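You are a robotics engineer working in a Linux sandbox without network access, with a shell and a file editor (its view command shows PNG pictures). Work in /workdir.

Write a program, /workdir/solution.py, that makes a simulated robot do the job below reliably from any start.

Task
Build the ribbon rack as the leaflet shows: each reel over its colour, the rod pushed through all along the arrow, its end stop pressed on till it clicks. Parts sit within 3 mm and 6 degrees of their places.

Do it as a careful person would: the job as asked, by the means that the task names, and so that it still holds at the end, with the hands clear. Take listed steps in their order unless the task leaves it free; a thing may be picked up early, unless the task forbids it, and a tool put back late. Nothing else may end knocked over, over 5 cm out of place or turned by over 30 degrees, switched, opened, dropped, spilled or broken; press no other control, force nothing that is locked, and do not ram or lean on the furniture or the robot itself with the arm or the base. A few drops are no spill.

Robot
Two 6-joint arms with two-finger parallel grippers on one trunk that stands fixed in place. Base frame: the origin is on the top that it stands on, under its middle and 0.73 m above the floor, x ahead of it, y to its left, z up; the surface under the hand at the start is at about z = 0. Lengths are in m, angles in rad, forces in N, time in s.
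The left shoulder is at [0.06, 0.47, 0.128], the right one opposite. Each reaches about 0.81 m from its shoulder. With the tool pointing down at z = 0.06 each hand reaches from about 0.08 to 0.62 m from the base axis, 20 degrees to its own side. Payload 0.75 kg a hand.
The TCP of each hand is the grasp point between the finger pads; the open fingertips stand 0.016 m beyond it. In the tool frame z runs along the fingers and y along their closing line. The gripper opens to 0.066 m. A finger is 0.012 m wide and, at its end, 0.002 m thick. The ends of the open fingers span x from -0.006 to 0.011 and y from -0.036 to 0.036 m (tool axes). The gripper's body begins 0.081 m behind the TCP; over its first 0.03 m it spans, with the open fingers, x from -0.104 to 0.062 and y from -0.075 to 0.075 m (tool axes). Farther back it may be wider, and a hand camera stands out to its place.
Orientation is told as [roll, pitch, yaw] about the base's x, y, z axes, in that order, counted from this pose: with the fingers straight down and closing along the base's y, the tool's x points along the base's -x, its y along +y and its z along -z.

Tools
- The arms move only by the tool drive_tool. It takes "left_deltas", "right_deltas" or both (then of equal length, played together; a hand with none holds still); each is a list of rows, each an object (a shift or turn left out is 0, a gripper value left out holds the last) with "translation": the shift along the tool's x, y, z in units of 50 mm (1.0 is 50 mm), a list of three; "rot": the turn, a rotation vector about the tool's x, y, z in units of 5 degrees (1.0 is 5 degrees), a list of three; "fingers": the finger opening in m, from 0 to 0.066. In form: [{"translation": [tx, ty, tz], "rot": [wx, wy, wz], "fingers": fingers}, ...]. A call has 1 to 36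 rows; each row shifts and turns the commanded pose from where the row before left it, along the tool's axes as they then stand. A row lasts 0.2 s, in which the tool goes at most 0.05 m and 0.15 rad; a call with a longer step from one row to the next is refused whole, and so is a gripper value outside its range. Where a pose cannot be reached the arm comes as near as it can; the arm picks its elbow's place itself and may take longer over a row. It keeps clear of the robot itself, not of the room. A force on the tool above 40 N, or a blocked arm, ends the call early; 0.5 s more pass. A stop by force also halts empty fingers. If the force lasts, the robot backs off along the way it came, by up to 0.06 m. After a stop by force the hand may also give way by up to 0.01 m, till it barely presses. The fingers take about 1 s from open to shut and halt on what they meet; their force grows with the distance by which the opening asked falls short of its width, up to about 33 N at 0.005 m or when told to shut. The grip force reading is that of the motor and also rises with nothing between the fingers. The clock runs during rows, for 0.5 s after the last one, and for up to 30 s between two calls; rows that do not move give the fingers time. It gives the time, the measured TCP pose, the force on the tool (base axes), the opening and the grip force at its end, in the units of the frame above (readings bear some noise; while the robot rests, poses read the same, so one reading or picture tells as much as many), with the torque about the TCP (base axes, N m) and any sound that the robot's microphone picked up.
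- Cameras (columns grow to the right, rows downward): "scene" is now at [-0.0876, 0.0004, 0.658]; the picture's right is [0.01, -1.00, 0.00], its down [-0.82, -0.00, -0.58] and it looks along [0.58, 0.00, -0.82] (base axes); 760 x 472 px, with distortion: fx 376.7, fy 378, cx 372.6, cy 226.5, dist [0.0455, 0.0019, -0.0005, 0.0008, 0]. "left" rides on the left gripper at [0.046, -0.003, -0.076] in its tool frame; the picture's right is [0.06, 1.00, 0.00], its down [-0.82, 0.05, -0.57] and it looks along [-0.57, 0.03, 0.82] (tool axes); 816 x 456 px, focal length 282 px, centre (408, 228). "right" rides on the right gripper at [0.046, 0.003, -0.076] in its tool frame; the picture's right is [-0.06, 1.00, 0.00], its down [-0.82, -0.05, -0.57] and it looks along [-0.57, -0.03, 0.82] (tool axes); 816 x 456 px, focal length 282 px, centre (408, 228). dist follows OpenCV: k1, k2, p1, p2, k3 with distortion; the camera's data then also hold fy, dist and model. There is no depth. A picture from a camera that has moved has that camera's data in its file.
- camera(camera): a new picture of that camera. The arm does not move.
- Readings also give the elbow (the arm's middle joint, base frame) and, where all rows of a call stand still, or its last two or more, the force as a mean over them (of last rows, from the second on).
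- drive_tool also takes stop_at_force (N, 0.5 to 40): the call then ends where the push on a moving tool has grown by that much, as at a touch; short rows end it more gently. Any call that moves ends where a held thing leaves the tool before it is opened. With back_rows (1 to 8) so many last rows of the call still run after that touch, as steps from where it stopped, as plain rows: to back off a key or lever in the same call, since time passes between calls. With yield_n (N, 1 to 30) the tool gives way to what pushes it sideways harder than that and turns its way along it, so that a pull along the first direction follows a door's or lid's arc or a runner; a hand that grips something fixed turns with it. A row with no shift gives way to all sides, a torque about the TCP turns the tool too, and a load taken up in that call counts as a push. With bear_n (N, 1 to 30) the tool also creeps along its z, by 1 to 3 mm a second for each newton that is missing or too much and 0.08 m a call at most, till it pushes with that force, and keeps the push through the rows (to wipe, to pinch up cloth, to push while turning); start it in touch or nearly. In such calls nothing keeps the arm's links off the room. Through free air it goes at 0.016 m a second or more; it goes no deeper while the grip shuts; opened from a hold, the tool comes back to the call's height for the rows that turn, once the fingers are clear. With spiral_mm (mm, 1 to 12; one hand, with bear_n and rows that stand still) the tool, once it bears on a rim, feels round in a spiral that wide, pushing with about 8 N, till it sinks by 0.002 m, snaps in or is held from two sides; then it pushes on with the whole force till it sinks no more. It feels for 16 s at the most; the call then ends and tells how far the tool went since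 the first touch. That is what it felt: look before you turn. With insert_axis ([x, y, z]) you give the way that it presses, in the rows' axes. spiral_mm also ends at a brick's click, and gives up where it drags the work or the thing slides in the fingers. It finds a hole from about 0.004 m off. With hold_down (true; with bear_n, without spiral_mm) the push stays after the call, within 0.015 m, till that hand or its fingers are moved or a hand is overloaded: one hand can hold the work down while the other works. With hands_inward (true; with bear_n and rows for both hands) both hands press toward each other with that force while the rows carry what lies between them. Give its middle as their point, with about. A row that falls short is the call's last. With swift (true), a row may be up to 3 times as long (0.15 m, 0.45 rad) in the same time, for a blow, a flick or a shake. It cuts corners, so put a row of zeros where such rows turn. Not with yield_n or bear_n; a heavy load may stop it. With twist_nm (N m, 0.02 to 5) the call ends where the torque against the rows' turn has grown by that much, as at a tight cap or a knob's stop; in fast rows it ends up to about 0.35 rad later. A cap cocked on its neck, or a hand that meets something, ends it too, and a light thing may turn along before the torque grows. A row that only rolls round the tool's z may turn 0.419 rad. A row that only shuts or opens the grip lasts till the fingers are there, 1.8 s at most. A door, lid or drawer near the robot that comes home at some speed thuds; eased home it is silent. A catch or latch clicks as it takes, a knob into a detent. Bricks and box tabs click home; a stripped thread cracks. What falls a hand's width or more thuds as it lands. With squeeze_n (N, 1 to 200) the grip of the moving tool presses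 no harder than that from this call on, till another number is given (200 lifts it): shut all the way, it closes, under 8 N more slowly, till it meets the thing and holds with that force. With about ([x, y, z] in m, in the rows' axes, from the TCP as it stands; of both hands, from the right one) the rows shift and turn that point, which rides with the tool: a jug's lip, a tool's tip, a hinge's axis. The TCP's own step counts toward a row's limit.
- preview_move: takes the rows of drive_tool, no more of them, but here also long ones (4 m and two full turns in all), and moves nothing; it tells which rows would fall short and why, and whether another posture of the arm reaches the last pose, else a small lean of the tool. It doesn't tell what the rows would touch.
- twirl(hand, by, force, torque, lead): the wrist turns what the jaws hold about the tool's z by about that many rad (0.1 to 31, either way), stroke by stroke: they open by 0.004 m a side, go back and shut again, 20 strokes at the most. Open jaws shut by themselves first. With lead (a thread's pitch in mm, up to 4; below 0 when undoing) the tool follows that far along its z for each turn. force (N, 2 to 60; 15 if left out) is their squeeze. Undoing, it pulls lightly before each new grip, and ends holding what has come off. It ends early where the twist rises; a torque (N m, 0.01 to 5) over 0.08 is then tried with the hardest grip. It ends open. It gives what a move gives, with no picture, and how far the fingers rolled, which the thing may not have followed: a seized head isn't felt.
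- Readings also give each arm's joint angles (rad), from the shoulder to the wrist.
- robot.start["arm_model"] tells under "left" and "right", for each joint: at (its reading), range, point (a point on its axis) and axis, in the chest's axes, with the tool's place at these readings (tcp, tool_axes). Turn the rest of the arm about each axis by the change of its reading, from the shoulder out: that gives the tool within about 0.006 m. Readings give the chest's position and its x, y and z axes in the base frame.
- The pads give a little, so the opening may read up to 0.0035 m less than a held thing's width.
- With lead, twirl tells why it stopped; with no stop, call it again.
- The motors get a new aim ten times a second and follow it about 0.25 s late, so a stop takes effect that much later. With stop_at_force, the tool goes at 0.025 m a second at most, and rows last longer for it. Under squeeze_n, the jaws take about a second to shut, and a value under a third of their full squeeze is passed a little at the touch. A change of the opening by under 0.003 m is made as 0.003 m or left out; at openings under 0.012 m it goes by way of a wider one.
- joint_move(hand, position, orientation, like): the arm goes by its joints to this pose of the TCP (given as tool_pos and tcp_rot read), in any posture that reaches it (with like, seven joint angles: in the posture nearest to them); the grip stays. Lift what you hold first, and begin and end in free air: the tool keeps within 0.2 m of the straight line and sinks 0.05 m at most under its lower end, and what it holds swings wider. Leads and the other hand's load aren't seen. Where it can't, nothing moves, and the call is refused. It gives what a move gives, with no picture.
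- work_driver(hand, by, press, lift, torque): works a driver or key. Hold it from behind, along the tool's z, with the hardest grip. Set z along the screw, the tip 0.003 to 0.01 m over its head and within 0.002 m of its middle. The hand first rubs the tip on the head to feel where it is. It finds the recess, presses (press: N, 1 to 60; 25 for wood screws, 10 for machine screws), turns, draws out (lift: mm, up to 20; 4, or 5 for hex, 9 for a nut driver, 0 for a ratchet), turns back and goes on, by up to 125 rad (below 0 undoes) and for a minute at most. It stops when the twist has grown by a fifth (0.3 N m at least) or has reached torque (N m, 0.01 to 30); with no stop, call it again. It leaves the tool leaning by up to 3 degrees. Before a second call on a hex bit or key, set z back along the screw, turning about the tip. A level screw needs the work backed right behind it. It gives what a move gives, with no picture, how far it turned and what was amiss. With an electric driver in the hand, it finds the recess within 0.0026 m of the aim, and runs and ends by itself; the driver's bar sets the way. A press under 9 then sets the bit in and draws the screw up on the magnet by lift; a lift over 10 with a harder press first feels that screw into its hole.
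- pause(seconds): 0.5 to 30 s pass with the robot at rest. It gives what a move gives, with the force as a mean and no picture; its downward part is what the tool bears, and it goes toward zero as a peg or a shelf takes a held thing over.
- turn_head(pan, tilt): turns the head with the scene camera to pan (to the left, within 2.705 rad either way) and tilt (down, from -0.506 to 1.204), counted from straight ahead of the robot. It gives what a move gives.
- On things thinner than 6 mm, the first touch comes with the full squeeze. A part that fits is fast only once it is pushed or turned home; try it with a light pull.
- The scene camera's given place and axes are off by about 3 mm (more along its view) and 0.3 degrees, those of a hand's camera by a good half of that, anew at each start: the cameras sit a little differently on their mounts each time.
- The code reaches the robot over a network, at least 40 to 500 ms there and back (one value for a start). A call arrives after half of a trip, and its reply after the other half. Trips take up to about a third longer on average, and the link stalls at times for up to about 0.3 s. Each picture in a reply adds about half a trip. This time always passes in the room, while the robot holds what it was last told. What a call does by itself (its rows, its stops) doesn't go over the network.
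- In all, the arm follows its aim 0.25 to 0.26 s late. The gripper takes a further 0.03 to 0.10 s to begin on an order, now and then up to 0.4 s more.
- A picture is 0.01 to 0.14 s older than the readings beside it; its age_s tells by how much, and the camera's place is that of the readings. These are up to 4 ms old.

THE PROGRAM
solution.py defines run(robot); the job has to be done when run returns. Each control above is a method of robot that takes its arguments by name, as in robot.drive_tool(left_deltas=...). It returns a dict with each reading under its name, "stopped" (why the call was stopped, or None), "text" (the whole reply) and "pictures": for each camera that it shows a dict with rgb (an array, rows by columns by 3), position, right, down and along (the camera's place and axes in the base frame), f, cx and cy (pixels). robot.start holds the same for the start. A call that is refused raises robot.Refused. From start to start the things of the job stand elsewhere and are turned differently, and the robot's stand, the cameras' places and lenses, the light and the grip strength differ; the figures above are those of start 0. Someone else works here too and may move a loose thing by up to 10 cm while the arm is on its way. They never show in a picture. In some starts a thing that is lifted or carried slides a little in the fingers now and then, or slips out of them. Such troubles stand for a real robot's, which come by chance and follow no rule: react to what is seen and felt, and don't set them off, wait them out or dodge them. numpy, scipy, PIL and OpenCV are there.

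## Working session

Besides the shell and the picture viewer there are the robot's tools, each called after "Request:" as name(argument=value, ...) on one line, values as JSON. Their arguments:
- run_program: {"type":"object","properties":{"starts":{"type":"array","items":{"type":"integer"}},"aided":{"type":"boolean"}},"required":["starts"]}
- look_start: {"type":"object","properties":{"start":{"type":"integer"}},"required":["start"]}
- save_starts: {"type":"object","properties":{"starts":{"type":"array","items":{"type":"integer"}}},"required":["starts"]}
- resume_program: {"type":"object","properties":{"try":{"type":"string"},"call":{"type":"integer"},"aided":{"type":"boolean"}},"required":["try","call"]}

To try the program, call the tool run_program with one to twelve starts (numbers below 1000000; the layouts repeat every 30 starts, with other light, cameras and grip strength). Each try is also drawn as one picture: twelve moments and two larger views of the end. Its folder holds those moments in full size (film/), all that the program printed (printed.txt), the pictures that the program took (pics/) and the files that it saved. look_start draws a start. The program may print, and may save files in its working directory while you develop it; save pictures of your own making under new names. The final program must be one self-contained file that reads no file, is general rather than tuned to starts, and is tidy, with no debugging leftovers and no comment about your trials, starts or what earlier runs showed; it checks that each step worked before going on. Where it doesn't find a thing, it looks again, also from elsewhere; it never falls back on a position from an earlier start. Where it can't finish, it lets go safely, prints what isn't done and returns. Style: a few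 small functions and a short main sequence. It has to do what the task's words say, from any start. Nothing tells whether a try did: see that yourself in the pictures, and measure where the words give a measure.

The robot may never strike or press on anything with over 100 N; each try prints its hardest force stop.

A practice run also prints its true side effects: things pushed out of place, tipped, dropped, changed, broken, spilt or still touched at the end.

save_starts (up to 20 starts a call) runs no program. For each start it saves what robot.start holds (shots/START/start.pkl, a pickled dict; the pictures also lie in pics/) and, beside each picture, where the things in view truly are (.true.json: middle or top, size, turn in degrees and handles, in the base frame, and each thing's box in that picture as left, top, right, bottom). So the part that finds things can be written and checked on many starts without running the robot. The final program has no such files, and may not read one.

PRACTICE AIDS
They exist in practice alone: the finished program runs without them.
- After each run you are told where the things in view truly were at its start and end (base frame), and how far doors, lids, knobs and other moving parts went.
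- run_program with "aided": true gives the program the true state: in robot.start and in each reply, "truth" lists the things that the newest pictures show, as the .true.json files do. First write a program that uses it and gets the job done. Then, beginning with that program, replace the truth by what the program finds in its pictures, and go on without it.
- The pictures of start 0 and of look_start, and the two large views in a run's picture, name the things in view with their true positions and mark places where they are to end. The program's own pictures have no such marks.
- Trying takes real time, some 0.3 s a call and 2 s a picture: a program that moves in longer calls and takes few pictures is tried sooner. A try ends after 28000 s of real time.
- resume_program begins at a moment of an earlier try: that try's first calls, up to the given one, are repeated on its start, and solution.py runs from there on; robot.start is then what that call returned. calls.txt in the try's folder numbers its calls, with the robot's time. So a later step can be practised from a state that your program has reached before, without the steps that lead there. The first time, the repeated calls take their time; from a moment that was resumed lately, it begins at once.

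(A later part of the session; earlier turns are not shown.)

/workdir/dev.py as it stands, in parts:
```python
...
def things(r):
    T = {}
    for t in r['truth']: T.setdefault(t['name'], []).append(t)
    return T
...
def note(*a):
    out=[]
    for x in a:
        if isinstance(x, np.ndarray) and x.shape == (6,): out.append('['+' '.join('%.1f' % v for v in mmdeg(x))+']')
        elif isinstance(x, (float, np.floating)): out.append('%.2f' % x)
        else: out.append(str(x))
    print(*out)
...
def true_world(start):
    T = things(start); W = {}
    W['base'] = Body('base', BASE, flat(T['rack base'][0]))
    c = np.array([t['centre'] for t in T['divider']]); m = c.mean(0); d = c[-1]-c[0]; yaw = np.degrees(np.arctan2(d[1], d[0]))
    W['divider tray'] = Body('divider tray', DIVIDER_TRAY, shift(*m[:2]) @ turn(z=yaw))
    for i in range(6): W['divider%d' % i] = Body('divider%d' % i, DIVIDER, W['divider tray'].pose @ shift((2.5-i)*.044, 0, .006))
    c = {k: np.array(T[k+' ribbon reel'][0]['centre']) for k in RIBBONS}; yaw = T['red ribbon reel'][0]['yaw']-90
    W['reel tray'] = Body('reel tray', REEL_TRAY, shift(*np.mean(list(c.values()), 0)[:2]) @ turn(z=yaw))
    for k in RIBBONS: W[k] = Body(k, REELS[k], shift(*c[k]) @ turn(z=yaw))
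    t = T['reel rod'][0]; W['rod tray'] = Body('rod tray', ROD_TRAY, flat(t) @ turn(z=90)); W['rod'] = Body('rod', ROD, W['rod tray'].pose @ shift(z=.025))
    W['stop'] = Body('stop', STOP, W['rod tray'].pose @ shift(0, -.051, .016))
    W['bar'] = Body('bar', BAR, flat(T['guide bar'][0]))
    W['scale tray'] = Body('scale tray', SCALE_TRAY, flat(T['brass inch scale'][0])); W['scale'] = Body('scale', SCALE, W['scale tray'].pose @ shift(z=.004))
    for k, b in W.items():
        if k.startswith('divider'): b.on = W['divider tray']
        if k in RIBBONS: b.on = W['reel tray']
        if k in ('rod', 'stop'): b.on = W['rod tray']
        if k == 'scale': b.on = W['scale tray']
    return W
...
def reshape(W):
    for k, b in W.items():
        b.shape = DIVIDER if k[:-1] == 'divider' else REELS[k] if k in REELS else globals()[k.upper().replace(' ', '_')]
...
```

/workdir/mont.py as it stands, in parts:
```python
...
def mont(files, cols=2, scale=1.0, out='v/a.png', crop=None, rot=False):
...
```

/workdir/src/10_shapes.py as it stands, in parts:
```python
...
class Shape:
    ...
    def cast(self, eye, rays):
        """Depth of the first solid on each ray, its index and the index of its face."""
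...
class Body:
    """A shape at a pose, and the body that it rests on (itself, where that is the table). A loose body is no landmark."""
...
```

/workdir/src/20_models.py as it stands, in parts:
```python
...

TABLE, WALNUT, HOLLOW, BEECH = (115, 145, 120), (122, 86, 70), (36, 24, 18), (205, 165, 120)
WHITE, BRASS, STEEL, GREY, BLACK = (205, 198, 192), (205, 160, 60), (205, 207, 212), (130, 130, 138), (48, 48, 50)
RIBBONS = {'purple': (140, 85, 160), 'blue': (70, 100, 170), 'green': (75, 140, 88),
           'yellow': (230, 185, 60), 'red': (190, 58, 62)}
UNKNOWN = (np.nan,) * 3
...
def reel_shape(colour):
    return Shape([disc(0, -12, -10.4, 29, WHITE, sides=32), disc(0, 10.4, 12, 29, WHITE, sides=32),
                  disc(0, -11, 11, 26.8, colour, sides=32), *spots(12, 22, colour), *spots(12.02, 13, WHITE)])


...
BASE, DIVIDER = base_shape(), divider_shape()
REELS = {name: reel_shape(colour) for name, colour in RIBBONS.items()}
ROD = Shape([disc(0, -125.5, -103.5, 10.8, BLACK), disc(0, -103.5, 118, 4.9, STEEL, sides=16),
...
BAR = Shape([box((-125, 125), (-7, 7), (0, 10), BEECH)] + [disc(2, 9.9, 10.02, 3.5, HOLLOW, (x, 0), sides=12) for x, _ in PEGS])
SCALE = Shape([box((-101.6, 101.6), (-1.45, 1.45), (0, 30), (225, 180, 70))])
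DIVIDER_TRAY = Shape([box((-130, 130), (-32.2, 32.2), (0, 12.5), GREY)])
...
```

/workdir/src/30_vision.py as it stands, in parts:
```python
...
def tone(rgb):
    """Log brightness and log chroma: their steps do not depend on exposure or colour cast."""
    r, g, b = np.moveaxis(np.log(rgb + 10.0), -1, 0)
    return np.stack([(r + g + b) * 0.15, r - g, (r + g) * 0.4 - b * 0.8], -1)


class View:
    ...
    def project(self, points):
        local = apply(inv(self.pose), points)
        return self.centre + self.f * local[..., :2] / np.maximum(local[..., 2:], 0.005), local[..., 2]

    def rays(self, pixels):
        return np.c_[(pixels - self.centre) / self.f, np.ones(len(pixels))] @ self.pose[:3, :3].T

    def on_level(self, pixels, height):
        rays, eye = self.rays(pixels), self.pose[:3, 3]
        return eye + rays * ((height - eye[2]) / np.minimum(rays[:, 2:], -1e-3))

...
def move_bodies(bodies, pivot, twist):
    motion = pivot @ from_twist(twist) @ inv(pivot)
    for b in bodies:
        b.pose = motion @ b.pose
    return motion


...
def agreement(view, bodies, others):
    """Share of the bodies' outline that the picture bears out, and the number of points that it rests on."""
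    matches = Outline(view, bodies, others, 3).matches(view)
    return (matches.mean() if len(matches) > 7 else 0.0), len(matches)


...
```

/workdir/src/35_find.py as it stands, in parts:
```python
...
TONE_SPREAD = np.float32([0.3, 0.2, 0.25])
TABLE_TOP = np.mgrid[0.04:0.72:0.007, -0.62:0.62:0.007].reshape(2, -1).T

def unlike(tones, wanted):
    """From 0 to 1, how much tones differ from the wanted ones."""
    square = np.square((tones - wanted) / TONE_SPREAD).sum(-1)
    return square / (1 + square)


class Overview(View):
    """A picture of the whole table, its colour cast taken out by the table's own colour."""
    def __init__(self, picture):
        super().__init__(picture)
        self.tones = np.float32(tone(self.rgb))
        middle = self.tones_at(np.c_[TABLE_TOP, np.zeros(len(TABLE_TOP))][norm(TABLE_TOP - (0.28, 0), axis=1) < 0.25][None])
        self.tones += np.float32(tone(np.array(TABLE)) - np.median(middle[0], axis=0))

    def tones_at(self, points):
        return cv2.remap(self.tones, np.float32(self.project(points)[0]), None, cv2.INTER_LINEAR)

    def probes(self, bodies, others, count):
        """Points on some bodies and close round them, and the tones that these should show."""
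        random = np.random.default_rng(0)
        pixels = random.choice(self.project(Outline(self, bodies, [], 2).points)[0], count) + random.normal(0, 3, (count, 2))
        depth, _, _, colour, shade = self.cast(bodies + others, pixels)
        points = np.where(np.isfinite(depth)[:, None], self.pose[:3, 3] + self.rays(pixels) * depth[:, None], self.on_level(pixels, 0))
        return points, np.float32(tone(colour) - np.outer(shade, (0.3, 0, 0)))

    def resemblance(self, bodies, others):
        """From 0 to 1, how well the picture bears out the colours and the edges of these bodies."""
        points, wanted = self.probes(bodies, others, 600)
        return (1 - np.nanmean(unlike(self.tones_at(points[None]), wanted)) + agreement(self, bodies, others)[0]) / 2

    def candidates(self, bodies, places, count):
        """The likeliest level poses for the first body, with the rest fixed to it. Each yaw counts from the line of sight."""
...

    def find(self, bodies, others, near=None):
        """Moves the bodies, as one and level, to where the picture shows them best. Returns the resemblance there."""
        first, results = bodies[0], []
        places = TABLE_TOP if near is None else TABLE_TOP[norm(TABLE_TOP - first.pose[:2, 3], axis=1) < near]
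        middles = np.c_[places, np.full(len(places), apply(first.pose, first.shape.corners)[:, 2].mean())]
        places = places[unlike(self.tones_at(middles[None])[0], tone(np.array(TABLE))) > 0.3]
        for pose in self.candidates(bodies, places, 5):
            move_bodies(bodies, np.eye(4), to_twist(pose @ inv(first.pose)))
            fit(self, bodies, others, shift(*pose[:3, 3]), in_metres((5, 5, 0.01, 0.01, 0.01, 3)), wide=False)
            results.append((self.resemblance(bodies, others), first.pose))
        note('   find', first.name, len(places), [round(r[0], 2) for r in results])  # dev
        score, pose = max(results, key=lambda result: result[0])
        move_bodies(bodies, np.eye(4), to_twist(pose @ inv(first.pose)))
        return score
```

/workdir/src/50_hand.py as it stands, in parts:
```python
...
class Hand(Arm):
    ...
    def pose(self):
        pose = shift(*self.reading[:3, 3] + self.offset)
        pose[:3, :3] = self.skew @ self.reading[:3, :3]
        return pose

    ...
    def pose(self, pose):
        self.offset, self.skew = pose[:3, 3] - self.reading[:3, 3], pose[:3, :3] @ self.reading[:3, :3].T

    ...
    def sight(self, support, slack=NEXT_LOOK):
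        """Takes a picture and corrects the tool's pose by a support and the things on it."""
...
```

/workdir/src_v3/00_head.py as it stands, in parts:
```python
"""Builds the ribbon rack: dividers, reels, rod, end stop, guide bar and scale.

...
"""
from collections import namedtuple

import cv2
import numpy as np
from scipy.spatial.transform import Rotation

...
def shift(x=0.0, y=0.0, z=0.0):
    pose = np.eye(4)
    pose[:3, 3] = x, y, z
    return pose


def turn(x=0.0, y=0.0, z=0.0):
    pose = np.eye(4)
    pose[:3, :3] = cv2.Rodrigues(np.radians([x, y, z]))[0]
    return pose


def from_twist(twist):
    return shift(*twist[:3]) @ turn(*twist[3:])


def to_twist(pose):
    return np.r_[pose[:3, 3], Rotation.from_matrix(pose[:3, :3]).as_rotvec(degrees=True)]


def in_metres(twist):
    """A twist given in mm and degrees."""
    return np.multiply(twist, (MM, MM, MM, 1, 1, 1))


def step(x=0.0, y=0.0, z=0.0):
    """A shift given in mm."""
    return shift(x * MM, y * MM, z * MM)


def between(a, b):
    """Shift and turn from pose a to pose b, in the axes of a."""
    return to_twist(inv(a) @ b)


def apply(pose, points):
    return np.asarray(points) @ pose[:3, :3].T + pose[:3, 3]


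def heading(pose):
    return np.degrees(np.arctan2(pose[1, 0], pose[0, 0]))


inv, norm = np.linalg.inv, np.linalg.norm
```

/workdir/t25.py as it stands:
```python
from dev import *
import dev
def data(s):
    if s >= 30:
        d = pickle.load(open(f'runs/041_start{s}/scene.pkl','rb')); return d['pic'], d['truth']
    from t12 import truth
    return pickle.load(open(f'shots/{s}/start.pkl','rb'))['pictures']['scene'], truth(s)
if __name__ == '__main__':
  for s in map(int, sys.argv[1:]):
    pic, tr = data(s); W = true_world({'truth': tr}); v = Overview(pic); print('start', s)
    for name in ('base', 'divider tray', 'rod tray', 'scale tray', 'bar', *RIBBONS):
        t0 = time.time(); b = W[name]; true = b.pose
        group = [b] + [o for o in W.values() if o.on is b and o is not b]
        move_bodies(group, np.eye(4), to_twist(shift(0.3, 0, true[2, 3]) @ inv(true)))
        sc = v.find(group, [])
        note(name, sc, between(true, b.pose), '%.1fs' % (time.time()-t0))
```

```bash
cd /workdir; cat > t26.py <<'E'
from t25 import *
acc = {}
for s in range(30, 40):
    pic, tr = data(s); W = true_world({'truth': tr}); v = Overview(pic); world = list(W.values())
    print(s, (v.tones - tone(v.rgb))[0, 0].round(2), end='; ')
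    for name in ('base', 'divider tray', 'rod tray', 'scale tray', 'bar', 'reel tray'):
        b = W[name]; group = [o for o in world if o.on is b]
        fit(v, group, [o for o in world if o not in group], b.pose, in_metres((5, 5, .01, .01, .01, 1)))
    px = np.mgrid[0:760, 0:472].reshape(2, -1).T.astype(float)
    d, body, solid, col, shade = v.cast(world, px)
    key = (body * 100 + solid).reshape(760, 472).astype(np.float32)
    pure = (cv2.erode(key, np.ones((3, 3))) == cv2.dilate(key, np.ones((3, 3)))).ravel()
    T = v.tones[px[:, 1].astype(int), px[:, 0].astype(int)]
    for i, b in enumerate(world):
        for c in np.unique(col[body == i], axis=0):
            for sh in (0, 1):
                m = (body == i) & (col == c).all(1) & pure & ((shade > .2) == sh)
                if m.sum() > 4: acc.setdefault((b.name.rstrip('012345'), tuple(int(x) for x in c), sh), []).append(np.median(T[m], 0))
print()
for k, a in acc.items():
    a = np.array(a); print('%-42s' % str(k), len(a), 'model', tone(np.array(k[1])).round(2), 'seen', a.mean(0).round(2), 'sd', a.std(0).round(2))
E
python3 t26.py
```

```text
30 [-0.   -0.1  -0.04]; 31 [ 0.07 -0.17 -0.1 ]; 32 [-0.06 -0.08  0.01]; 33 [ 0.09 -0.06 -0.  ]; 34 [ 0.02 -0.11 -0.03]; 35 [ 0.08 -0.04  0.02]; 36 [-0.07 -0.17 -0.04]; 37 [ 0.08 -0.15 -0.06]; 38 [-0.06 -0.12 -0.03]; 39 [ 0.08 -0.12 -0.06]; 
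('base', (36, 24, 18), 0)                  10 model [1.6  0.3  0.28] seen [1.8  0.29 0.34] sd [0.06 0.02 0.02]
('base', (70, 100, 170), 0)                9 model [ 2.14 -0.32 -0.52] seen [ 2.09 -0.17 -0.36] sd [0.03 0.05 0.03]
('base', (75, 140, 88), 0)                 10 model [ 2.11 -0.57  0.11] seen [ 2.07 -0.36  0.17] sd [0.01 0.05 0.02]
('base', (122, 86, 70), 0)                 10 model [2.07 0.32 0.27] seen [2.07 0.25 0.31] sd [0.01 0.01 0.01]
('base', (122, 86, 70), 1)                 10 model [2.07 0.32 0.27] seen [1.84 0.2  0.33] sd [0.05 0.02 0.02]
('base', (140, 85, 160), 0)                9 model [ 2.21  0.46 -0.28] seen [ 2.14  0.34 -0.18] sd [0.03 0.02 0.02]
('base', (190, 58, 62), 0)                 10 model [2.07 1.08 0.39] seen [2.04 0.77 0.37] sd [0.02 0.03 0.02]
('base', (205, 198, 192), 0)               6 model [2.4  0.03 0.04] seen [ 2.47 -0.06  0.03] sd [0.03 0.05 0.04]
('base', (230, 185, 60), 0)                10 model [2.25 0.21 0.9 ] seen [2.24 0.1  0.62] sd [0.02 0.06 0.07]
('divider tray', (130, 130, 138), 0)       10 model [ 2.23  0.   -0.04] seen [ 2.21 -0.06 -0.  ] sd [0.02 0.01 0.01]
('divider tray', (130, 130, 138), 1)       10 model [ 2.23  0.   -0.04] seen [ 2.01 -0.13 -0.  ] sd [0.07 0.02 0.02]
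('divider', (205, 165, 120), 0)            60 model [2.31 0.21 0.32] seen [2.36 0.09 0.26] sd [0.05 0.03 0.03]
('divider', (205, 165, 120), 1)            60 model [2.31 0.21 0.32] seen [2.03 0.14 0.31] sd [0.05 0.03 0.04]
('reel tray', (130, 130, 138), 0)          10 model [ 2.23  0.   -0.04] seen [ 2.12 -0.07 -0.02] sd [0.02 0.01 0.01]
('purple', (140, 85, 160), 0)              10 model [ 2.21  0.46 -0.28] seen [ 2.22  0.32 -0.3 ] sd [0.09 0.05 0.03]
('purple', (140, 85, 160), 1)              10 model [ 2.21  0.46 -0.28] seen [ 2.1   0.31 -0.31] sd [0.09 0.05 0.04]
('purple', (205, 198, 192), 1)             10 model [2.4  0.03 0.04] seen [ 2.02  0.03 -0.04] sd [0.08 0.02 0.01]
('blue', (70, 100, 170), 0)                10 model [ 2.14 -0.32 -0.52] seen [ 2.18 -0.4  -0.53] sd [0.06 0.05 0.05]
('blue', (70, 100, 170), 1)                10 model [ 2.14 -0.32 -0.52] seen [ 2.05 -0.44 -0.57] sd [0.06 0.08 0.08]
('green', (75, 140, 88), 0)                10 model [ 2.11 -0.57  0.11] seen [ 2.17 -0.57  0.08] sd [0.04 0.05 0.01]
('green', (75, 140, 88), 1)                10 model [ 2.11 -0.57  0.11] seen [ 2.03 -0.67  0.08] sd [0.04 0.06 0.02]
('yellow', (205, 198, 192), 1)             10 model [2.4  0.03 0.04] seen [2.04 0.05 0.23] sd [0.05 0.01 0.04]
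('yellow', (230, 185, 60), 0)              10 model [2.25 0.21 0.9 ] seen [2.26 0.07 0.71] sd [0.12 0.03 0.1 ]
('yellow', (230, 185, 60), 1)              10 model [2.25 0.21 0.9 ] seen [2.14 0.1  0.75] sd [0.09 0.02 0.11]
('red', (190, 58, 62), 0)                  10 model [2.07 1.08 0.39] seen [2.15 0.84 0.32] sd [0.06 0.09 0.04]
('red', (190, 58, 62), 1)                  10 model [2.07 1.08 0.39] seen [2.   0.96 0.38] sd [0.05 0.12 0.04]
('rod tray', (150, 148, 155), 0)           10 model [ 2.29  0.01 -0.03] seen [ 2.27 -0.06 -0.01] sd [0.02 0.01 0.01]
('rod', (48, 48, 50), 0)                   10 model [ 1.83  0.   -0.03] seen [ 1.88 -0.07 -0.02] sd [0.03 0.02 0.01]
('rod', (48, 48, 50), 1)                   10 model [ 1.83  0.   -0.03] seen [ 1.8  -0.09 -0.03] sd [0.04 0.02 0.02]
('rod', (205, 207, 212), 0)                10 model [ 2.42 -0.01 -0.02] seen [ 2.33 -0.07 -0.01] sd [0.05 0.01 0.01]
('stop', (48, 48, 50), 0)                  10 model [ 1.83  0.   -0.03] seen [ 1.91 -0.06 -0.01] sd [0.03 0.01 0.01]
('stop', (48, 48, 50), 1)                  10 model [ 1.83  0.   -0.03] seen [ 1.83 -0.07 -0.03] sd [0.05 0.02 0.02]
('bar', (205, 165, 120), 0)                10 model [2.31 0.21 0.32] seen [2.31 0.1  0.3 ] sd [0.04 0.02 0.02]
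('bar', (205, 165, 120), 1)                9 model [2.31 0.21 0.32] seen [2.09 0.09 0.33] sd [0.06 0.04 0.04]
('scale tray', (130, 130, 138), 0)         10 model [ 2.23  0.   -0.04] seen [ 2.22 -0.06  0.01] sd [0.02 0.01 0.01]
('scale tray', (130, 130, 138), 1)         10 model [ 2.23  0.   -0.04] seen [ 2.15 -0.09 -0.01] sd [0.08 0.01 0.02]
('scale', (225, 180, 70), 1)               10 model [2.26 0.21 0.78] seen [2.13 0.05 0.47] sd [0.07 0.01 0.03]
('base', (70, 100, 170), 1)                5 model [ 2.14 -0.32 -0.52] seen [ 2.01 -0.2  -0.4 ] sd [0.05 0.03 0.04]
('base', (140, 85, 160), 1)                5 model [ 2.21  0.46 -0.28] seen [ 2.06  0.39 -0.2 ] sd [0.04 0.02 0.02]
('base', (190, 58, 62), 1)                 5 model [2.07 1.08 0.39] seen [1.92 0.88 0.42] sd [0.04 0.06 0.02]
('base', (230, 185, 60), 1)                4 model [2.25 0.21 0.9 ] seen [2.09 0.12 0.75] sd [0.04 0.05 0.11]
('blue', (205, 198, 192), 1)               8 model [2.4  0.03 0.04] seen [ 2.01 -0.06 -0.08] sd [0.06 0.03 0.03]
('green', (205, 198, 192), 1)              6 model [2.4  0.03 0.04] seen [ 2.06 -0.15  0.09] sd [0.05 0.01 0.02]
('red', (205, 198, 192), 1)                7 model [2.4  0.03 0.04] seen [2.   0.19 0.16] sd [0.05 0.04 0.02]
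('base', (75, 140, 88), 1)                 3 model [ 2.11 -0.57  0.11] seen [ 1.95 -0.38  0.23] sd [0.02 0.06 0.02]
('divider', (90, 68, 52), 1)               2 model [1.96 0.25 0.28] seen [2.1  0.12 0.25] sd [0.09 0.   0.  ]
('reel tray', (130, 130, 138), 1)          2 model [ 2.23  0.   -0.04] seen [ 2.1  -0.12 -0.01] sd [0.   0.01 0.02]
('rod tray', (150, 148, 155), 1)           1 model [ 2.29  0.01 -0.03] seen [ 2.05 -0.11  0.03] sd [0. 0. 0.]
('scale', (225, 180, 70), 0)               3 model [2.26 0.21 0.78] seen [2.2  0.07 0.43] sd [0.05 0.03 0.04]
```

```bash
cd /workdir; sed -i 's/TABLE, WALNUT, HOLLOW, BEECH = (115, 145, 120)/TABLE, WALNUT, HOLLOW, BEECH = (123, 142, 121)/; s/(0, 30), (225, 180, 70))/(0, 30), (210, 175, 80))/' src/20_models.py
python3 - <<'E'
p='/workdir/src/35_find.py'; s=open(p).read()
i=s.index('    def probes'); j=s.index('    def resemblance')
s=s[:i]+'''    def probes(self, bodies, others, count):
        """Points on some bodies and close round them, and the tones that these should show."""
        corners = self.project(np.vstack([apply(b.pose, b.shape.corners) for b in bodies]))[0]
        (left, top), (right, bottom) = np.clip([corners.min(0) - 5, corners.max(0) + 5], 0, self.size).astype(int)
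        grid = np.mgrid[left:right + 1, top:bottom + 1]
        pixels, shape = grid.reshape(2, -1).T, grid.shape[1:]
        depth, body, _, colour, shade = self.cast(bodies + others, pixels)
        drawn = cv2.GaussianBlur(np.float32(colour * (1 - 0.8 * shade[:, None])).reshape(*shape, 3), (0, 0), 1.1).reshape(-1, 3)
        close = cv2.dilate(np.uint8((body >= 0) & (body < len(bodies))).reshape(shape), np.ones((7, 7)))
        pick = np.random.default_rng(0).permutation(np.flatnonzero(close))[:count]
        points = self.pose[:3, 3] + self.rays(pixels) * np.nan_to_num(depth, posinf=0)[:, None]
        return np.where(body[:, None] < 0, self.on_level(pixels, 0), points)[pick], tone(drawn[pick])

'''+s[j:]
s=s.replace('''np.median(middle[0], axis=0))
''','''np.median(middle[0], axis=0))
        bare = TABLE_TOP[unlike(self.tones_at(np.c_[TABLE_TOP, np.zeros(len(TABLE_TOP))][None])[0], tone(np.array(TABLE))) < 0.1]
        self.table = TABLE_TOP[Delaunay(bare[ConvexHull(bare).vertices]).find_simplex(TABLE_TOP) >= 0]
''')
s=s.replace("places = TABLE_TOP if near is None else TABLE_TOP[norm(TABLE_TOP - first.pose[:2, 3], axis=1) < near]","places = self.table[norm(self.table - first.pose[:2, 3], axis=1) < near]").replace('near=None','near=1.0')
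s=s.replace("[round(r[0], 2) for r in results]","*[float(r[0]) for r in results]")
open(p,'w').write(s)
p='/workdir/src/00_head.py'; s=open(p).read()
s=s.replace("from scipy.spatial.transform","from scipy.spatial import ConvexHull, Delaunay\nfrom scipy.spatial.transform")
open(p,'w').write(s)
E
python3 t25.py 31 36 2>&1 | grep -v Warn
```

```text
start 31
   find base 5097 0.87 0.54 0.57 0.85 0.85
base 0.87 [1.5 -1.6 0.0 0.0 -0.0 0.5] 12.0s
   find divider tray 4742 0.78 0.78 0.66 0.65 0.65
divider tray 0.78 [2.2 -2.7 0.0 -0.0 -0.0 0.2] 8.1s
   find rod tray 4726 0.91 0.90 0.76 0.61 0.60
rod tray 0.91 [-2.9 1.7 0.0 0.0 -0.0 0.0] 7.4s
   find scale tray 4742 0.81 0.79 0.70 0.65 0.62
scale tray 0.81 [1.8 -1.8 0.0 -0.0 0.0 179.7] 4.6s
   find bar 4797 0.72 0.66 0.75 0.69 0.64
bar 0.75 [-2.6 -0.6 -0.0 0.0 -0.0 -179.2] 5.8s
   find purple 5298 0.64 0.66 0.58 0.57 0.32
purple 0.66 [-0.8 -7.6 0.0 0.0 -0.0 1.4] 1.8s
   find blue 5298 0.54 0.56 0.34 0.35 0.33
blue 0.56 [1.0 -16.2 0.0 0.0 -0.0 17.2] 1.9s
   find green 5298 0.73 0.71 0.36 0.36 0.37
green 0.73 [0.9 1.3 -0.0 -0.0 0.0 -174.1] 1.8s
   find yellow 5298 0.36 0.35 0.42 0.42 0.40
yellow 0.42 [472.2 -201.7 -0.0 0.0 -0.0 90.0] 1.9s
   find red 5298 0.59 0.59 0.28 0.28 0.27
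red 0.59 [2.7 -7.9 0.0 0.0 0.0 -8.5] 2.0s
start 36
   find base 6512 0.83 0.46 0.53 0.52 0.40
base 0.83 [0.1 0.7 0.0 -0.0 -0.0 -0.4] 15.7s
   find divider tray 6078 0.79 0.79 0.63 0.65 0.64
divider tray 0.79 [-0.8 1.0 0.0 0.0 -0.0 179.9] 10.5s
   find rod tray 6093 0.73 0.62 0.64 0.60 0.46
rod tray 0.73 [2.5 -4.0 0.0 0.0 0.0 -0.1] 10.1s
   find scale tray 6079 0.41 0.77 0.40 0.64 0.39
scale tray 0.77 [-0.9 1.6 0.0 -0.0 0.0 180.0] 5.7s
   find bar 6171 0.83 0.90 0.83 0.78 0.90
bar 0.90 [-2.8 -0.7 0.0 0.0 0.0 0.3] 7.2s
   find purple 6719 0.50 0.49 0.33 0.33 0.30
purple 0.50 [1.5 -13.9 0.0 0.0 0.0 -167.3] 2.2s
   find blue 6719 0.29 0.29 0.57 0.58 0.30
blue 0.58 [-2.0 2.7 -0.0 -0.0 0.0 7.1] 2.1s
   find green 6719 0.43 0.43 0.52 0.53 0.32
green 0.53 [-1.5 7.7 -0.0 0.0 0.0 -3.5] 2.0s
   find yellow 6719 0.29 0.29 0.30 0.29 0.28
yellow 0.30 [700.5 303.6 0.0 0.0 -0.0 129.2] 2.1s
   find red 6719 0.63 0.67 0.50 0.47 0.27
red 0.67 [-2.5 2.8 -0.0 0.0 -0.0 0.8] 2.2s
```

```bash
cd /workdir; cat > src/36_kit.py <<'E'


class Kit(list):
    """All the things, each group laid out as it is packed, till a picture tells where it stands."""

    def __init__(self):
        def thing(name, shape, on=None, at=(0, 0, 0)):
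            self.append(Body(name, shape, step(*at), on))
            return self[-1]
        super().__init__()
        self.base, self.bar = thing('base', BASE), thing('guide bar', BAR)
        tray = thing('divider tray', DIVIDER_TRAY)
        self.dividers = [thing('divider', DIVIDER, tray, (44 * (i - 2.5), 0, 6)) for i in range(6)]
        tray = thing('rod tray', ROD_TRAY)
        self.rod, self.stop = thing('rod', ROD, tray, (0, 0, 25)), thing('end stop', STOP, tray, (0, -51, 16))
        self.scale = thing('scale', SCALE, thing('scale holder', SCALE_TRAY), (0, 0, 4))
        tray = thing('reel tray', REEL_TRAY)
        self.reels = [thing('reel', REELS['purple'], tray, (55 * (i - 2), 0, 34)) for i in range(5)]

    def split(self, support):
        """A support with what rests on it, and all else."""
        return [b for b in self if b.on is support], [b for b in self if b.on is not support]

    def locate(self, view, support, near=1.0):
        group, others = self.split(support)
        if support is self.reels[0].on and self.reels[0].name == 'reel':
            view.with_all_ribbons(RIBBONS['purple']).find(group, others)
            self.tell_colours(view)
            near = 0.03
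        return view.find(group, others, near) > FOUND

    def tell_colours(self, view):
        costs = [[-view.resemblance([Body(name, shape, reel.pose)], [b for b in self if b is not reel])
                  for name, shape in REELS.items()] for reel in self.reels]
        note(np.round(costs, 2))  # dev
        for reel, index in zip(self.reels, linear_sum_assignment(costs)[1]):
            reel.name, reel.shape = list(REELS.items())[index]
E
python3 - <<'E'
p='/workdir/src/35_find.py'; s=open(p).read()
s=s.replace('''    def probes(''','''    def with_all_ribbons(self, colour):
        """A copy in which ribbons of any colour have this one."""
        ribbon = np.min([unlike(self.tones, tone(np.array(c))) for c in RIBBONS.values()], axis=0) < 0.6
        view = copy(self)
        view.rgb, view.tones = self.rgb.copy(), self.tones.copy()
        view.rgb[ribbon], view.tones[ribbon] = colour, tone(np.array(colour))
        return view

    def probes(''')
s=s.replace("TABLE_TOP = ","FOUND = 0.6\nTABLE_TOP = ",1)
open(p,'w').write(s)
p='/workdir/src/00_head.py'; s=open(p).read()
s=s.replace("from scipy.spatial import","from scipy.optimize import linear_sum_assignment\nfrom scipy.spatial import").replace("from collections import namedtuple\n","from collections import namedtuple\nfrom copy import copy\n")
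open(p,'w').write(s)
E
cat > t27.py <<'E'
from t25 import *
import dev
for s in map(int, sys.argv[1:]):
    pic, tr = data(s); v = Overview(pic); K = Kit(); t0 = time.time(); T = things({'truth': tr})
    if s == 31: cv2.imwrite('v/a.png', np.uint8(v.with_all_ribbons(RIBBONS['purple']).rgb)[..., ::-1])
    log = []; dev.note = lambda *a: log.append(a)
    ok = [K.locate(v, b) for b in K if b.on is b]
    out = []
    for name, b in [('rack base', K.base), ('guide bar', K.bar), ('divider', K.dividers[0]), ('reel rod', K.rod), ('brass inch scale', K.scale)] + [(r.name + ' ribbon reel', r) for r in K.reels[::4]]:
        if name not in T: continue
        t = min(T[name], key=lambda t: norm(b.pose[:2, 3] - t['centre'][:2]))
        m = 360 if name in ('rack base', 'reel rod') else 180; dy = (heading(b.pose) - t['yaw'] - (90 if 'reel' in name else 0) + m/2) % m - m/2
        out.append('%s %.0f,%.0f,%.1f' % (name[:5], *(b.pose[:2, 3] - t['centre'][:2])*1000, dy))
    print(s, ''.join(str(int(o)) for o in ok), ' '.join('%.2f' % max(a[3:]) for a in log if len(a) > 3), '|', ' | '.join(out), ''.join(r.name[0] for r in K.reels), '%.0fs' % (time.time()-t0), flush=True)
E
export OMP_NUM_THREADS=1 OPENBLAS_NUM_THREADS=1; (python3 t27.py 30 31 32 33 34 > /tmp/a.txt 2>&1 &  python3 t27.py 35 36 37 38 39 > /tmp/b.txt 2>&1; wait); cat /tmp/a.txt /tmp/b.txt
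```

```text
30 111111 0.87 0.81 0.87 0.85 0.77 0.66 0.72 | rack  -6,1,0.5 | guide -5,-0,0.3 | divid -6,1,-0.1 | reel  -2,2,-0.4 | brass -5,-1,0.0 | green -4,3,-0.3 | yello -4,3,-0.3 grbpy 60s
31 111111 0.87 0.75 0.79 0.91 0.81 0.66 0.75 | rack  -1,-2,0.5 | guide -0,-3,0.8 | divid -4,-2,0.2 | reel  -1,-3,0.0 | brass -1,-2,-0.3 | green -0,0,-0.6 | yello -1,1,-0.6 grbpy 70s
32 111111 0.85 0.86 0.87 0.81 0.80 0.54 0.63 | rack  1,-2,-0.3 | guide -2,1,-0.0 | divid 2,-4,0.3 | reel  2,3,-0.2 | brass 2,-1,-0.4 | yello -44,-275,-1.0 | purpl 3,-4,-1.0 ygrbp 74s
33 111111 0.87 0.90 0.86 0.86 0.80 0.62 0.73 | rack  -3,-0,-0.0 | guide 1,-3,0.2 | divid -3,-2,0.3 | reel  -2,2,-0.2 | brass -2,0,-0.4 | green -2,1,-1.1 | yello 2,-0,-1.1 grbpy 56s
34 111111 0.85 0.75 0.82 0.78 0.73 0.64 0.70 | rack  7,3,0.1 | guide 9,3,-0.5 | divid 3,2,0.1 | reel  7,3,0.7 | brass 6,3,-0.2 | yello 4,6,-0.0 | green 5,6,-0.0 ypbrg 54s
35 101110 0.84 0.59 0.74 0.84 0.73 0.34 0.33 | rack  -1,-1,0.8 | guide 1,11,-0.3 | divid -4,-0,-0.0 | reel  -1,-1,-0.3 | brass -1,-1,0.4 | blue  -144,-515,-12.8 | green -223,-599,-12.8 bpryg 54s
36 111111 0.83 0.90 0.79 0.73 0.77 0.59 0.69 | rack  1,-0,-0.4 | guide 2,2,0.3 | divid 1,-0,0.3 | reel  4,3,-0.1 | brass 2,0,-0.0 | yello 1,1,-0.2 | green 1,1,-0.2 ypbrg 88s
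37 111111 0.86 0.83 0.90 0.89 0.78 0.62 0.74 | rack  3,3,-0.2 | guide -7,3,0.5 | divid 3,2,0.0 | reel  5,2,0.3 | brass 4,1,0.1 | yello 5,4,-0.0 | green 5,4,-0.0 ypbrg 55s
38 111111 0.85 0.77 0.87 0.86 0.75 0.61 0.69 | rack  -1,4,0.3 | guide -2,2,0.1 | divid -1,4,-0.1 | reel  0,5,-0.7 | brass 1,4,0.1 | yello 1,6,0.1 | green 2,7,0.1 ypbrg 60s
39 111111 0.85 0.69 0.85 0.80 0.77 0.60 0.73 | rack  4,-0,0.2 | guide 4,6,-0.2 | divid 2,-0,0.2 | reel  5,-0,-0.2 | brass 2,-1,-0.1 | green 5,2,-0.2 | yello 5,2,-0.2 grbpy 53s
```

```bash
cd /workdir; python3 - <<'E'
from t25 import *
ims=[]
for s in (32,35):
    pic,tr=data(s); v=Overview(pic); w=v.with_all_ribbons(RIBBONS['purple'])
    ims+= [pic['rgb'][100:330,80:660,::-1].copy(), np.uint8(w.rgb)[100:330,80:660,::-1].copy()]
mont(ims,2,1.35)
E
```

```text
(no output)
```

View /workdir/v/a.png

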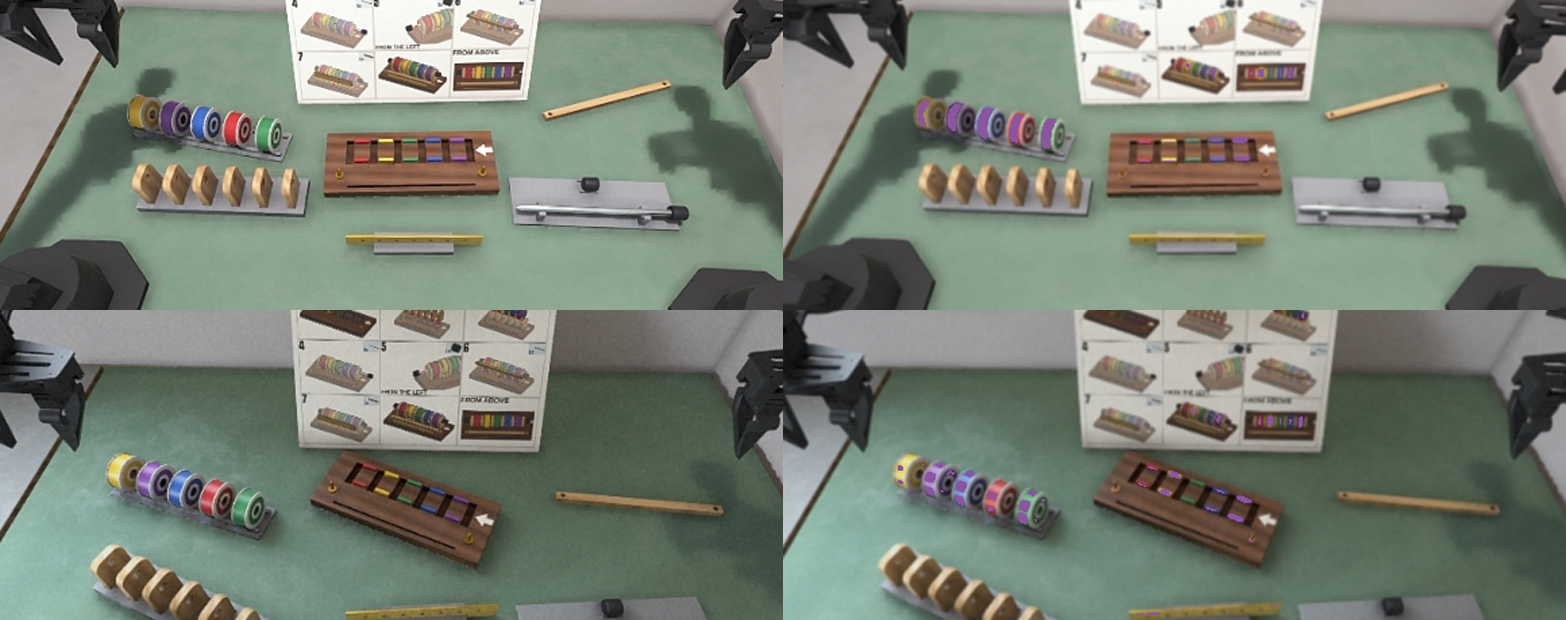

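```bash
cd /workdir; cat > src/35_find.py <<'E'


# ---------------------------------------------------------------- searching the table

FOUND = 0.52
TONE_SPREAD = np.float32([0.3, 0.17, 0.2])
TABLE_TOP = np.mgrid[0.04:0.72:0.006, -0.62:0.62:0.006, 0:1].reshape(3, -1).T
TABLE_TONE = tone(np.array(TABLE))


def unlike(tones, wanted):
    """From 0 to 1, how much tones differ from the wanted ones; strong colours may differ more."""
    square = np.square((tones - np.float32(wanted)) / TONE_SPREAD).sum(-1) / (1 + norm(wanted[..., 1:], axis=-1)) ** 2
    return square / (1 + square)


class Overview(View):
    """A picture of the whole table, its colour cast taken out by the table's own colour."""

    def __init__(self, picture):
        super().__init__(picture)
        self.tones = np.float32(tone(self.rgb))
        self.tones += TABLE_TONE - np.median(self.tones_at(TABLE_TOP[norm(TABLE_TOP - (0.28, 0, 0), axis=1) < 0.25]), axis=0)
        bare = TABLE_TOP[unlike(self.tones_at(TABLE_TOP), TABLE_TONE) < 0.1, :2]
        self.table = TABLE_TOP[Delaunay(bare[ConvexHull(bare).vertices]).find_simplex(TABLE_TOP[:, :2]) >= 0]

    def tones_at(self, points):
        pixels = np.clip(self.project(points)[0] + 0.5, 0, self.size - 1).astype(int)
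        return self.tones[pixels[..., 1], pixels[..., 0]]

    def probes(self, bodies, others, count):
        """Points on some bodies and close round them, and the tones that they may show; an unknown colour is any ribbon's."""
        corners = self.project(np.vstack([apply(b.pose, b.shape.corners) for b in bodies]))[0]
        (left, top), (right, bottom) = np.clip([corners.min(0) - 5, corners.max(0) + 5], 0, self.size).astype(int)
        grid = np.mgrid[left:right + 1, top:bottom + 1]
        pixels, size = grid.reshape(2, -1).T, grid.shape[1:]
        depth, body, _, colour, shade = self.cast(bodies + others, pixels)
        close = cv2.dilate(np.uint8((body >= 0) & (body < len(bodies))).reshape(size), np.ones((7, 7)))
        pick = np.random.default_rng(0).permutation(np.flatnonzero(close))[:count]
        paints = RIBBONS.values() if np.isnan(colour).any() else [TABLE]
        drawn = [np.float32(np.where(np.isnan(colour), paint, colour) * (1 - 0.8 * shade[:, None])) for paint in paints]
        wanted = [tone(cv2.GaussianBlur(d.reshape(*size, 3), (0, 0), 1.1).reshape(-1, 3)[pick]) for d in drawn]
        points = self.pose[:3, 3] + self.rays(pixels) * np.nan_to_num(depth, posinf=0)[:, None]
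        return np.where(body[:, None] < 0, self.on_level(pixels, 0), points)[pick], np.array(wanted)

    def misfit(self, points, wanted):
        tones = self.tones_at(points)
        return np.min([unlike(tones, w[:points.shape[-2]]) for w in wanted], axis=0).mean(-1)

    def resemblance(self, bodies, others):
        """From 0 to 1, how well the picture bears out the colours and the edges of these bodies."""
        return (1 - self.misfit(*self.probes(bodies, others, 2000)) + agreement(self, bodies, others)[0]) / 2

    def candidates(self, bodies, places):
        """The likeliest poses for the first body, with the rest fixed to it; yaws count from the line of sight."""
        home, ahead, found = bodies[0].pose, shift(0.32, self.pose[1, 3]), []
        bearings = np.arctan2(places[:, 1] - self.pose[1, 3], places[:, 0] - self.pose[0, 3])
        frames = np.tile(np.eye(4), (len(places), 1, 1))
        frames[:, :3, :3], frames[:, :3, 3] = Rotation.from_rotvec(np.outer(bearings, (0, 0, 1))).as_matrix(), places
        for yaw in np.arange(0, 360, min(0.7 / bodies[0].shape.radius, 15)):
            level = turn(z=yaw) @ shift(*-home[:2, 3]) @ home
            points, wanted = self.probes([Body(b.name, b.shape, ahead @ level @ inv(home) @ b.pose) for b in bodies], [], 600)
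            best = frames
            for count, kept in ((25, 400), (120, 40), (600, 3)):
                misfit = self.misfit((points[:count] - ahead[:3, 3]) @ best[:, :3, :3].swapaxes(1, 2) + best[:, None, :3, 3], wanted)
                best = best[np.argsort(misfit)[:kept]]
            found += zip(np.sort(misfit), best @ level)
        poses = []
        for _, pose in sorted(found, key=lambda entry: entry[0]):
            if len(poses) < 4 and all(norm(between(pose, other) / in_metres([15] * 6)) > 1 for other in poses):
                poses.append(pose)
        return poses

    def find(self, bodies, others, near=1.0):
        """Slides and turns the bodies as one to where the picture shows them best. Returns the resemblance there."""
        first, results = bodies[0], []
        places = self.table[norm(self.table[:, :2] - first.pose[:2, 3], axis=1) < near]
        height = apply(first.pose, first.shape.corners)[:, 2].mean()
        for pose in self.candidates(bodies, places[unlike(self.tones_at(places + (0, 0, height)), TABLE_TONE) > 0.2]):
            move_bodies(bodies, np.eye(4), to_twist(pose @ inv(first.pose)))
            fit(self, bodies, others, shift(*pose[:3, 3]), in_metres((4, 4, 0.01, 0.01, 0.01, 3)), wide=False)
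            results.append((self.resemblance(bodies, others), first.pose))
        note('   find', first.name, len(places), *[float(r[0]) for r in results])  # dev
        score, pose = max(results, key=lambda result: result[0], default=(0, first.pose))
        move_bodies(bodies, np.eye(4), to_twist(pose @ inv(first.pose)))
        return score
E
python3 - <<'E'
p='/workdir/src/36_kit.py'; s=open(p).read()
s=s.replace("REELS['purple'], tray","ANY_REEL, tray").replace("view.with_all_ribbons(RIBBONS['purple']).find(group, others)","view.find(group, others)")
open(p,'w').write(s)
p='/workdir/src/20_models.py'; s=open(p).read()
s=s.replace("REELS = {name: reel_shape(colour) for name, colour in RIBBONS.items()}","REELS, ANY_REEL = {name: reel_shape(colour) for name, colour in RIBBONS.items()}, reel_shape(UNKNOWN)")
open(p,'w').write(s)
p='/workdir/src/00_head.py'; s=open(p).read()
s=s.replace("from copy import copy\n","")
open(p,'w').write(s)
E
sed -i '/with_all_ribbons/d' t27.py
export OMP_NUM_THREADS=1 OPENBLAS_NUM_THREADS=1; (python3 t27.py 30 31 32 33 34 > /tmp/a.txt 2>&1 &  python3 t27.py 35 36 37 38 39 > /tmp/b.txt 2>&1; wait); cat /tmp/a.txt /tmp/b.txt
```

```text
30 111111 0.88 0.83 0.87 0.84 0.70 0.75 0.73 | rack  -5,1,0.3 | guide -4,1,0.2 | divid -6,1,-0.1 | reel  -2,2,-0.4 | brass 0,8,-0.1 | yello -4,3,-0.4 | green -4,3,-0.4 ypbrg 39s
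31 111111 0.88 0.74 0.79 0.91 0.81 0.72 0.74 | rack  -2,-2,0.5 | guide -2,-11,0.7 | divid -4,-2,0.2 | reel  -1,-4,0.0 | brass -1,-3,-0.2 | green 0,1,-0.3 | yello -1,1,-0.3 grbpy 31s
32 111111 0.87 0.84 0.88 0.77 0.81 0.60 0.72 | rack  1,-2,-0.3 | guide 1,-6,-0.0 | divid 2,-4,0.3 | reel  0,3,0.5 | brass 3,-1,-0.4 | green 2,-4,-0.4 | yello 3,-4,-0.4 grbpy 43s
33 111111 0.88 0.91 0.87 0.86 0.81 0.70 0.74 | rack  -3,-0,-0.0 | guide -2,-1,0.2 | divid -4,-2,0.3 | reel  -2,2,-0.2 | brass -2,-0,-0.4 | yello 2,0,-1.3 | green -2,1,-1.3 ypbrg 42s
34 111111 0.86 0.78 0.83 0.78 0.75 0.67 0.72 | rack  7,3,0.1 | guide 9,2,-0.5 | divid 3,2,0.1 | reel  7,3,1.0 | brass 7,2,-0.1 | yello 4,6,0.2 | green 6,6,0.2 ypbrg 44s
35 111111 0.86 0.66 0.75 0.84 0.73 0.53 0.57 | rack  -2,-1,0.9 | guide -0,-3,-0.2 | divid -3,0,0.1 | reel  -1,-1,-0.3 | brass -1,-0,0.4 | yello -86,-260,0.2 | purpl -2,2,0.2 ygrbp 39s
36 111111 0.85 0.87 0.79 0.72 0.69 0.65 0.70 | rack  1,-0,-0.4 | guide -8,-2,0.4 | divid 1,-0,0.2 | reel  4,3,-0.1 | brass -2,-9,-0.1 | green 2,1,0.3 | yello 1,2,0.3 grbpy 33s
37 111111 0.88 0.84 0.90 0.89 0.79 0.68 0.74 | rack  3,2,-0.6 | guide -10,3,0.0 | divid 2,2,0.1 | reel  5,-0,1.2 | brass 4,1,0.1 | green 4,4,-0.2 | yello 5,4,-0.2 grbpy 41s
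38 111111 0.87 0.80 0.88 0.85 0.78 0.68 0.70 | rack  -1,4,0.3 | guide -5,26,-0.6 | divid -1,4,-0.1 | reel  0,6,-0.7 | brass -1,3,0.5 | yello 1,6,-0.1 | green 1,7,-0.1 ypbrg 45s
39 111111 0.86 0.72 0.86 0.80 0.73 0.66 0.72 | rack  4,-0,0.3 | guide 3,0,-0.0 | divid 2,-0,0.2 | reel  5,1,-0.2 | brass 3,-5,-0.2 | yello 6,2,-0.5 | green 4,1,-0.5 ypbrg 40s
```

```bash
cd /workdir; cat > t28.py <<'E'
from t25 import *
import dev
cases = []
for s in range(30, 40):
    pic, tr = data(s); W = true_world({'truth': tr}); v = Overview(pic); world = list(W.values())
    tw = fit(v, world, [], shift(.3), in_metres((5, 5, 2, .2, .2, .3)))
    for c in RIBBONS: W[c].shape = ANY_REEL
    for name in ('bar', 'scale tray', 'reel tray', 'divider tray', 'rod tray'):
        b = W[name]; group = [o for o in world if o.on is b]
        pts, wanted = v.probes(group, [], 1500)
        cases.append((s, name, v, pts, wanted, b.pose[:3, 0]))
xs = np.arange(-70, 71, 2)
for sp in ((.3, .17, .2), (.5, .17, .2), (.5, .12, .15), (.8, .12, .15), (.8, .17, .2), (.5, .25, .3), (1.5, .1, .1)):
    dev.TONE_SPREAD = np.float32(sp); out = {}
    for s, name, v, pts, wanted, ax in cases:
        m = v.misfit(pts[None] + xs[:, None, None] * MM * ax, wanted)
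        far = m[abs(xs) > 14].min() - m[abs(xs) <= 6].min()
        out.setdefault(name, []).append((xs[m.argmin()], far))
    print(sp, ' | '.join('%s %d %.3f' % (k[:5], max(abs(a[0]) for a in o), min(a[1] for a in o)) for k, o in out.items()), [int(a[0]) for a in out['bar']])
E
python3 t28.py
```

```text
(0.3, 0.17, 0.2) bar 2 0.009 | scale 2 0.045 | reel  0 0.037 | divid 0 0.054 | rod t 2 0.032 [0, 0, 0, -2, 0, 0, 0, 0, 0, 2]
(0.5, 0.17, 0.2) bar 2 0.024 | scale 2 0.047 | reel  0 0.055 | divid 0 0.064 | rod t 2 0.030 [0, 0, 0, 0, 0, 2, 0, 0, 0, 2]
(0.5, 0.12, 0.15) bar 2 0.026 | scale 2 0.054 | reel  0 0.070 | divid 0 0.070 | rod t 2 0.039 [-2, 0, 0, 0, 0, 2, 0, 0, 0, 2]
(0.8, 0.12, 0.15) bar 2 0.027 | scale 2 0.055 | reel  0 0.072 | divid 0 0.071 | rod t 2 0.039 [-2, 0, 0, 0, 0, 2, 0, 0, 0, 2]
(0.8, 0.17, 0.2) bar 2 0.025 | scale 2 0.048 | reel  0 0.058 | divid 0 0.066 | rod t 2 0.030 [-2, 0, 0, 0, 0, 2, 0, 0, 0, 2]
(0.5, 0.25, 0.3) bar 2 0.013 | scale 2 0.033 | reel  0 0.032 | divid 0 0.046 | rod t 2 0.021 [0, 0, 0, 0, 0, 2, 0, 0, 0, 2]
(1.5, 0.1, 0.1) bar 2 0.012 | scale 2 0.056 | reel  0 0.073 | divid 2 0.062 | rod t 2 0.043 [-2, 0, 0, 0, 0, 2, 0, 0, 0, 2]
```

```bash
cd /workdir; python3 - <<'E'
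p='/workdir/src/35_find.py'; s=open(p).read()
s=s.replace("np.float32([0.3, 0.17, 0.2])","np.float32([0.6, 0.13, 0.16])")
s=s.replace("return (1 - self.misfit(*self.probes(bodies, others, 2000)) + agreement(self, bodies, others)[0]) / 2","return 0.75 * (1 - self.misfit(*self.probes(bodies, others, 2000))) + 0.25 * agreement(self, bodies, others)[0]")
s=s.replace('''    def find(self''','''    def polish(self, bodies, others):
        """Slides and turns the bodies a little, first onto their colours and then onto their edges."""
        points, wanted = self.probes(bodies, others, 1200)
        pivot, best, random = shift(*bodies[0].pose[:3, 3]), np.zeros(6), np.random.default_rng(0)
        for spread in (8, 5, 3, 1.5):
            twists = [best, *(best + in_metres(random.normal(0, spread, (100, 6)) * (1, 1, 0, 0, 0, 0.3)))]
            best = twists[self.misfit(np.array([apply(pivot @ from_twist(t) @ inv(pivot), points) for t in twists]), wanted).argmin()]
        move_bodies(bodies, pivot, best)
        fit(self, bodies, others, pivot, in_metres((2, 2, 0.01, 0.01, 0.01, 1.5)), wide=False)

    def find(self''')
s=s.replace("            fit(self, bodies, others, shift(*pose[:3, 3]), in_metres((4, 4, 0.01, 0.01, 0.01, 3)), wide=False)\n","            self.polish(bodies, others)\n")
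open(p,'w').write(s)
E
export OMP_NUM_THREADS=1 OPENBLAS_NUM_THREADS=1; (python3 t27.py 30 31 32 33 34 > /tmp/a.txt 2>&1 &  python3 t27.py 35 36 37 38 39 > /tmp/b.txt 2>&1; wait); cat /tmp/a.txt /tmp/b.txt
```

```text
30 111111 0.88 0.90 0.90 0.90 0.84 0.81 0.80 | rack  -5,1,0.4 | guide -4,1,0.3 | divid -6,1,-0.1 | reel  -3,3,-0.5 | brass -4,1,-0.1 | yello -3,3,-0.4 | green -4,3,-0.4 ypbrg 35s
31 111111 0.89 0.85 0.85 0.94 0.86 0.79 0.82 | rack  -1,-2,0.6 | guide -0,-3,0.7 | divid -4,-2,0.1 | reel  -1,-4,0.1 | brass -1,-2,-0.3 | green 1,0,0.3 | yello -2,1,0.3 grbpy 32s
32 111111 0.88 0.91 0.90 0.87 0.84 0.76 0.81 | rack  1,-2,-0.4 | guide -2,1,0.1 | divid 2,-4,0.3 | reel  1,3,0.2 | brass 2,-0,-0.6 | yello 3,-4,-0.5 | green 2,-4,-0.5 ypbrg 34s
33 111111 0.89 0.92 0.89 0.91 0.86 0.79 0.81 | rack  -3,-0,-0.1 | guide -7,2,0.1 | divid -3,-1,0.3 | reel  -3,2,-0.5 | brass -2,0,-0.5 | green -1,0,-0.5 | yello 1,-0,-0.5 grbpy 40s
34 111111 0.84 0.80 0.85 0.84 0.80 0.74 0.79 | rack  7,3,-0.1 | guide 9,3,-0.5 | divid 4,2,0.1 | reel  7,2,0.6 | brass 7,2,-0.2 | green 6,6,0.2 | yello 4,6,0.2 grbpy 36s
35 111111 0.86 0.74 0.79 0.87 0.79 0.69 0.73 | rack  -1,-1,0.5 | guide -0,-2,-0.3 | divid -3,-0,0.1 | reel  -1,-1,-0.3 | brass -1,-0,0.5 | green -2,2,0.2 | yello -2,2,0.2 grbpy 46s
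36 111111 0.85 0.91 0.86 0.83 0.83 0.74 0.77 | rack  1,-0,-0.3 | guide 1,1,0.3 | divid 2,-0,0.3 | reel  3,3,-0.4 | brass 2,0,-0.0 | green 2,1,0.3 | yello 1,2,0.3 grbpy 36s
37 111111 0.88 0.92 0.91 0.93 0.84 0.77 0.82 | rack  4,2,-0.7 | guide 5,1,-0.0 | divid 2,2,0.1 | reel  5,2,0.4 | brass 4,1,0.2 | yello 5,5,0.4 | green 6,4,0.4 ypbrg 38s
38 111111 0.88 0.88 0.90 0.92 0.83 0.77 0.80 | rack  -1,4,0.2 | guide -2,4,-0.1 | divid -1,4,-0.0 | reel  0,3,0.2 | brass -1,3,0.5 | green 0,6,-0.3 | yello 1,6,-0.3 grbpy 30s
39 111111 0.85 0.82 0.88 0.87 0.84 0.76 0.79 | rack  4,-0,-0.1 | guide 3,-1,0.2 | divid 2,0,0.2 | reel  5,-0,-0.2 | brass 2,-2,0.1 | green 5,2,-0.1 | yello 5,3,-0.1 grbpy 34s
```

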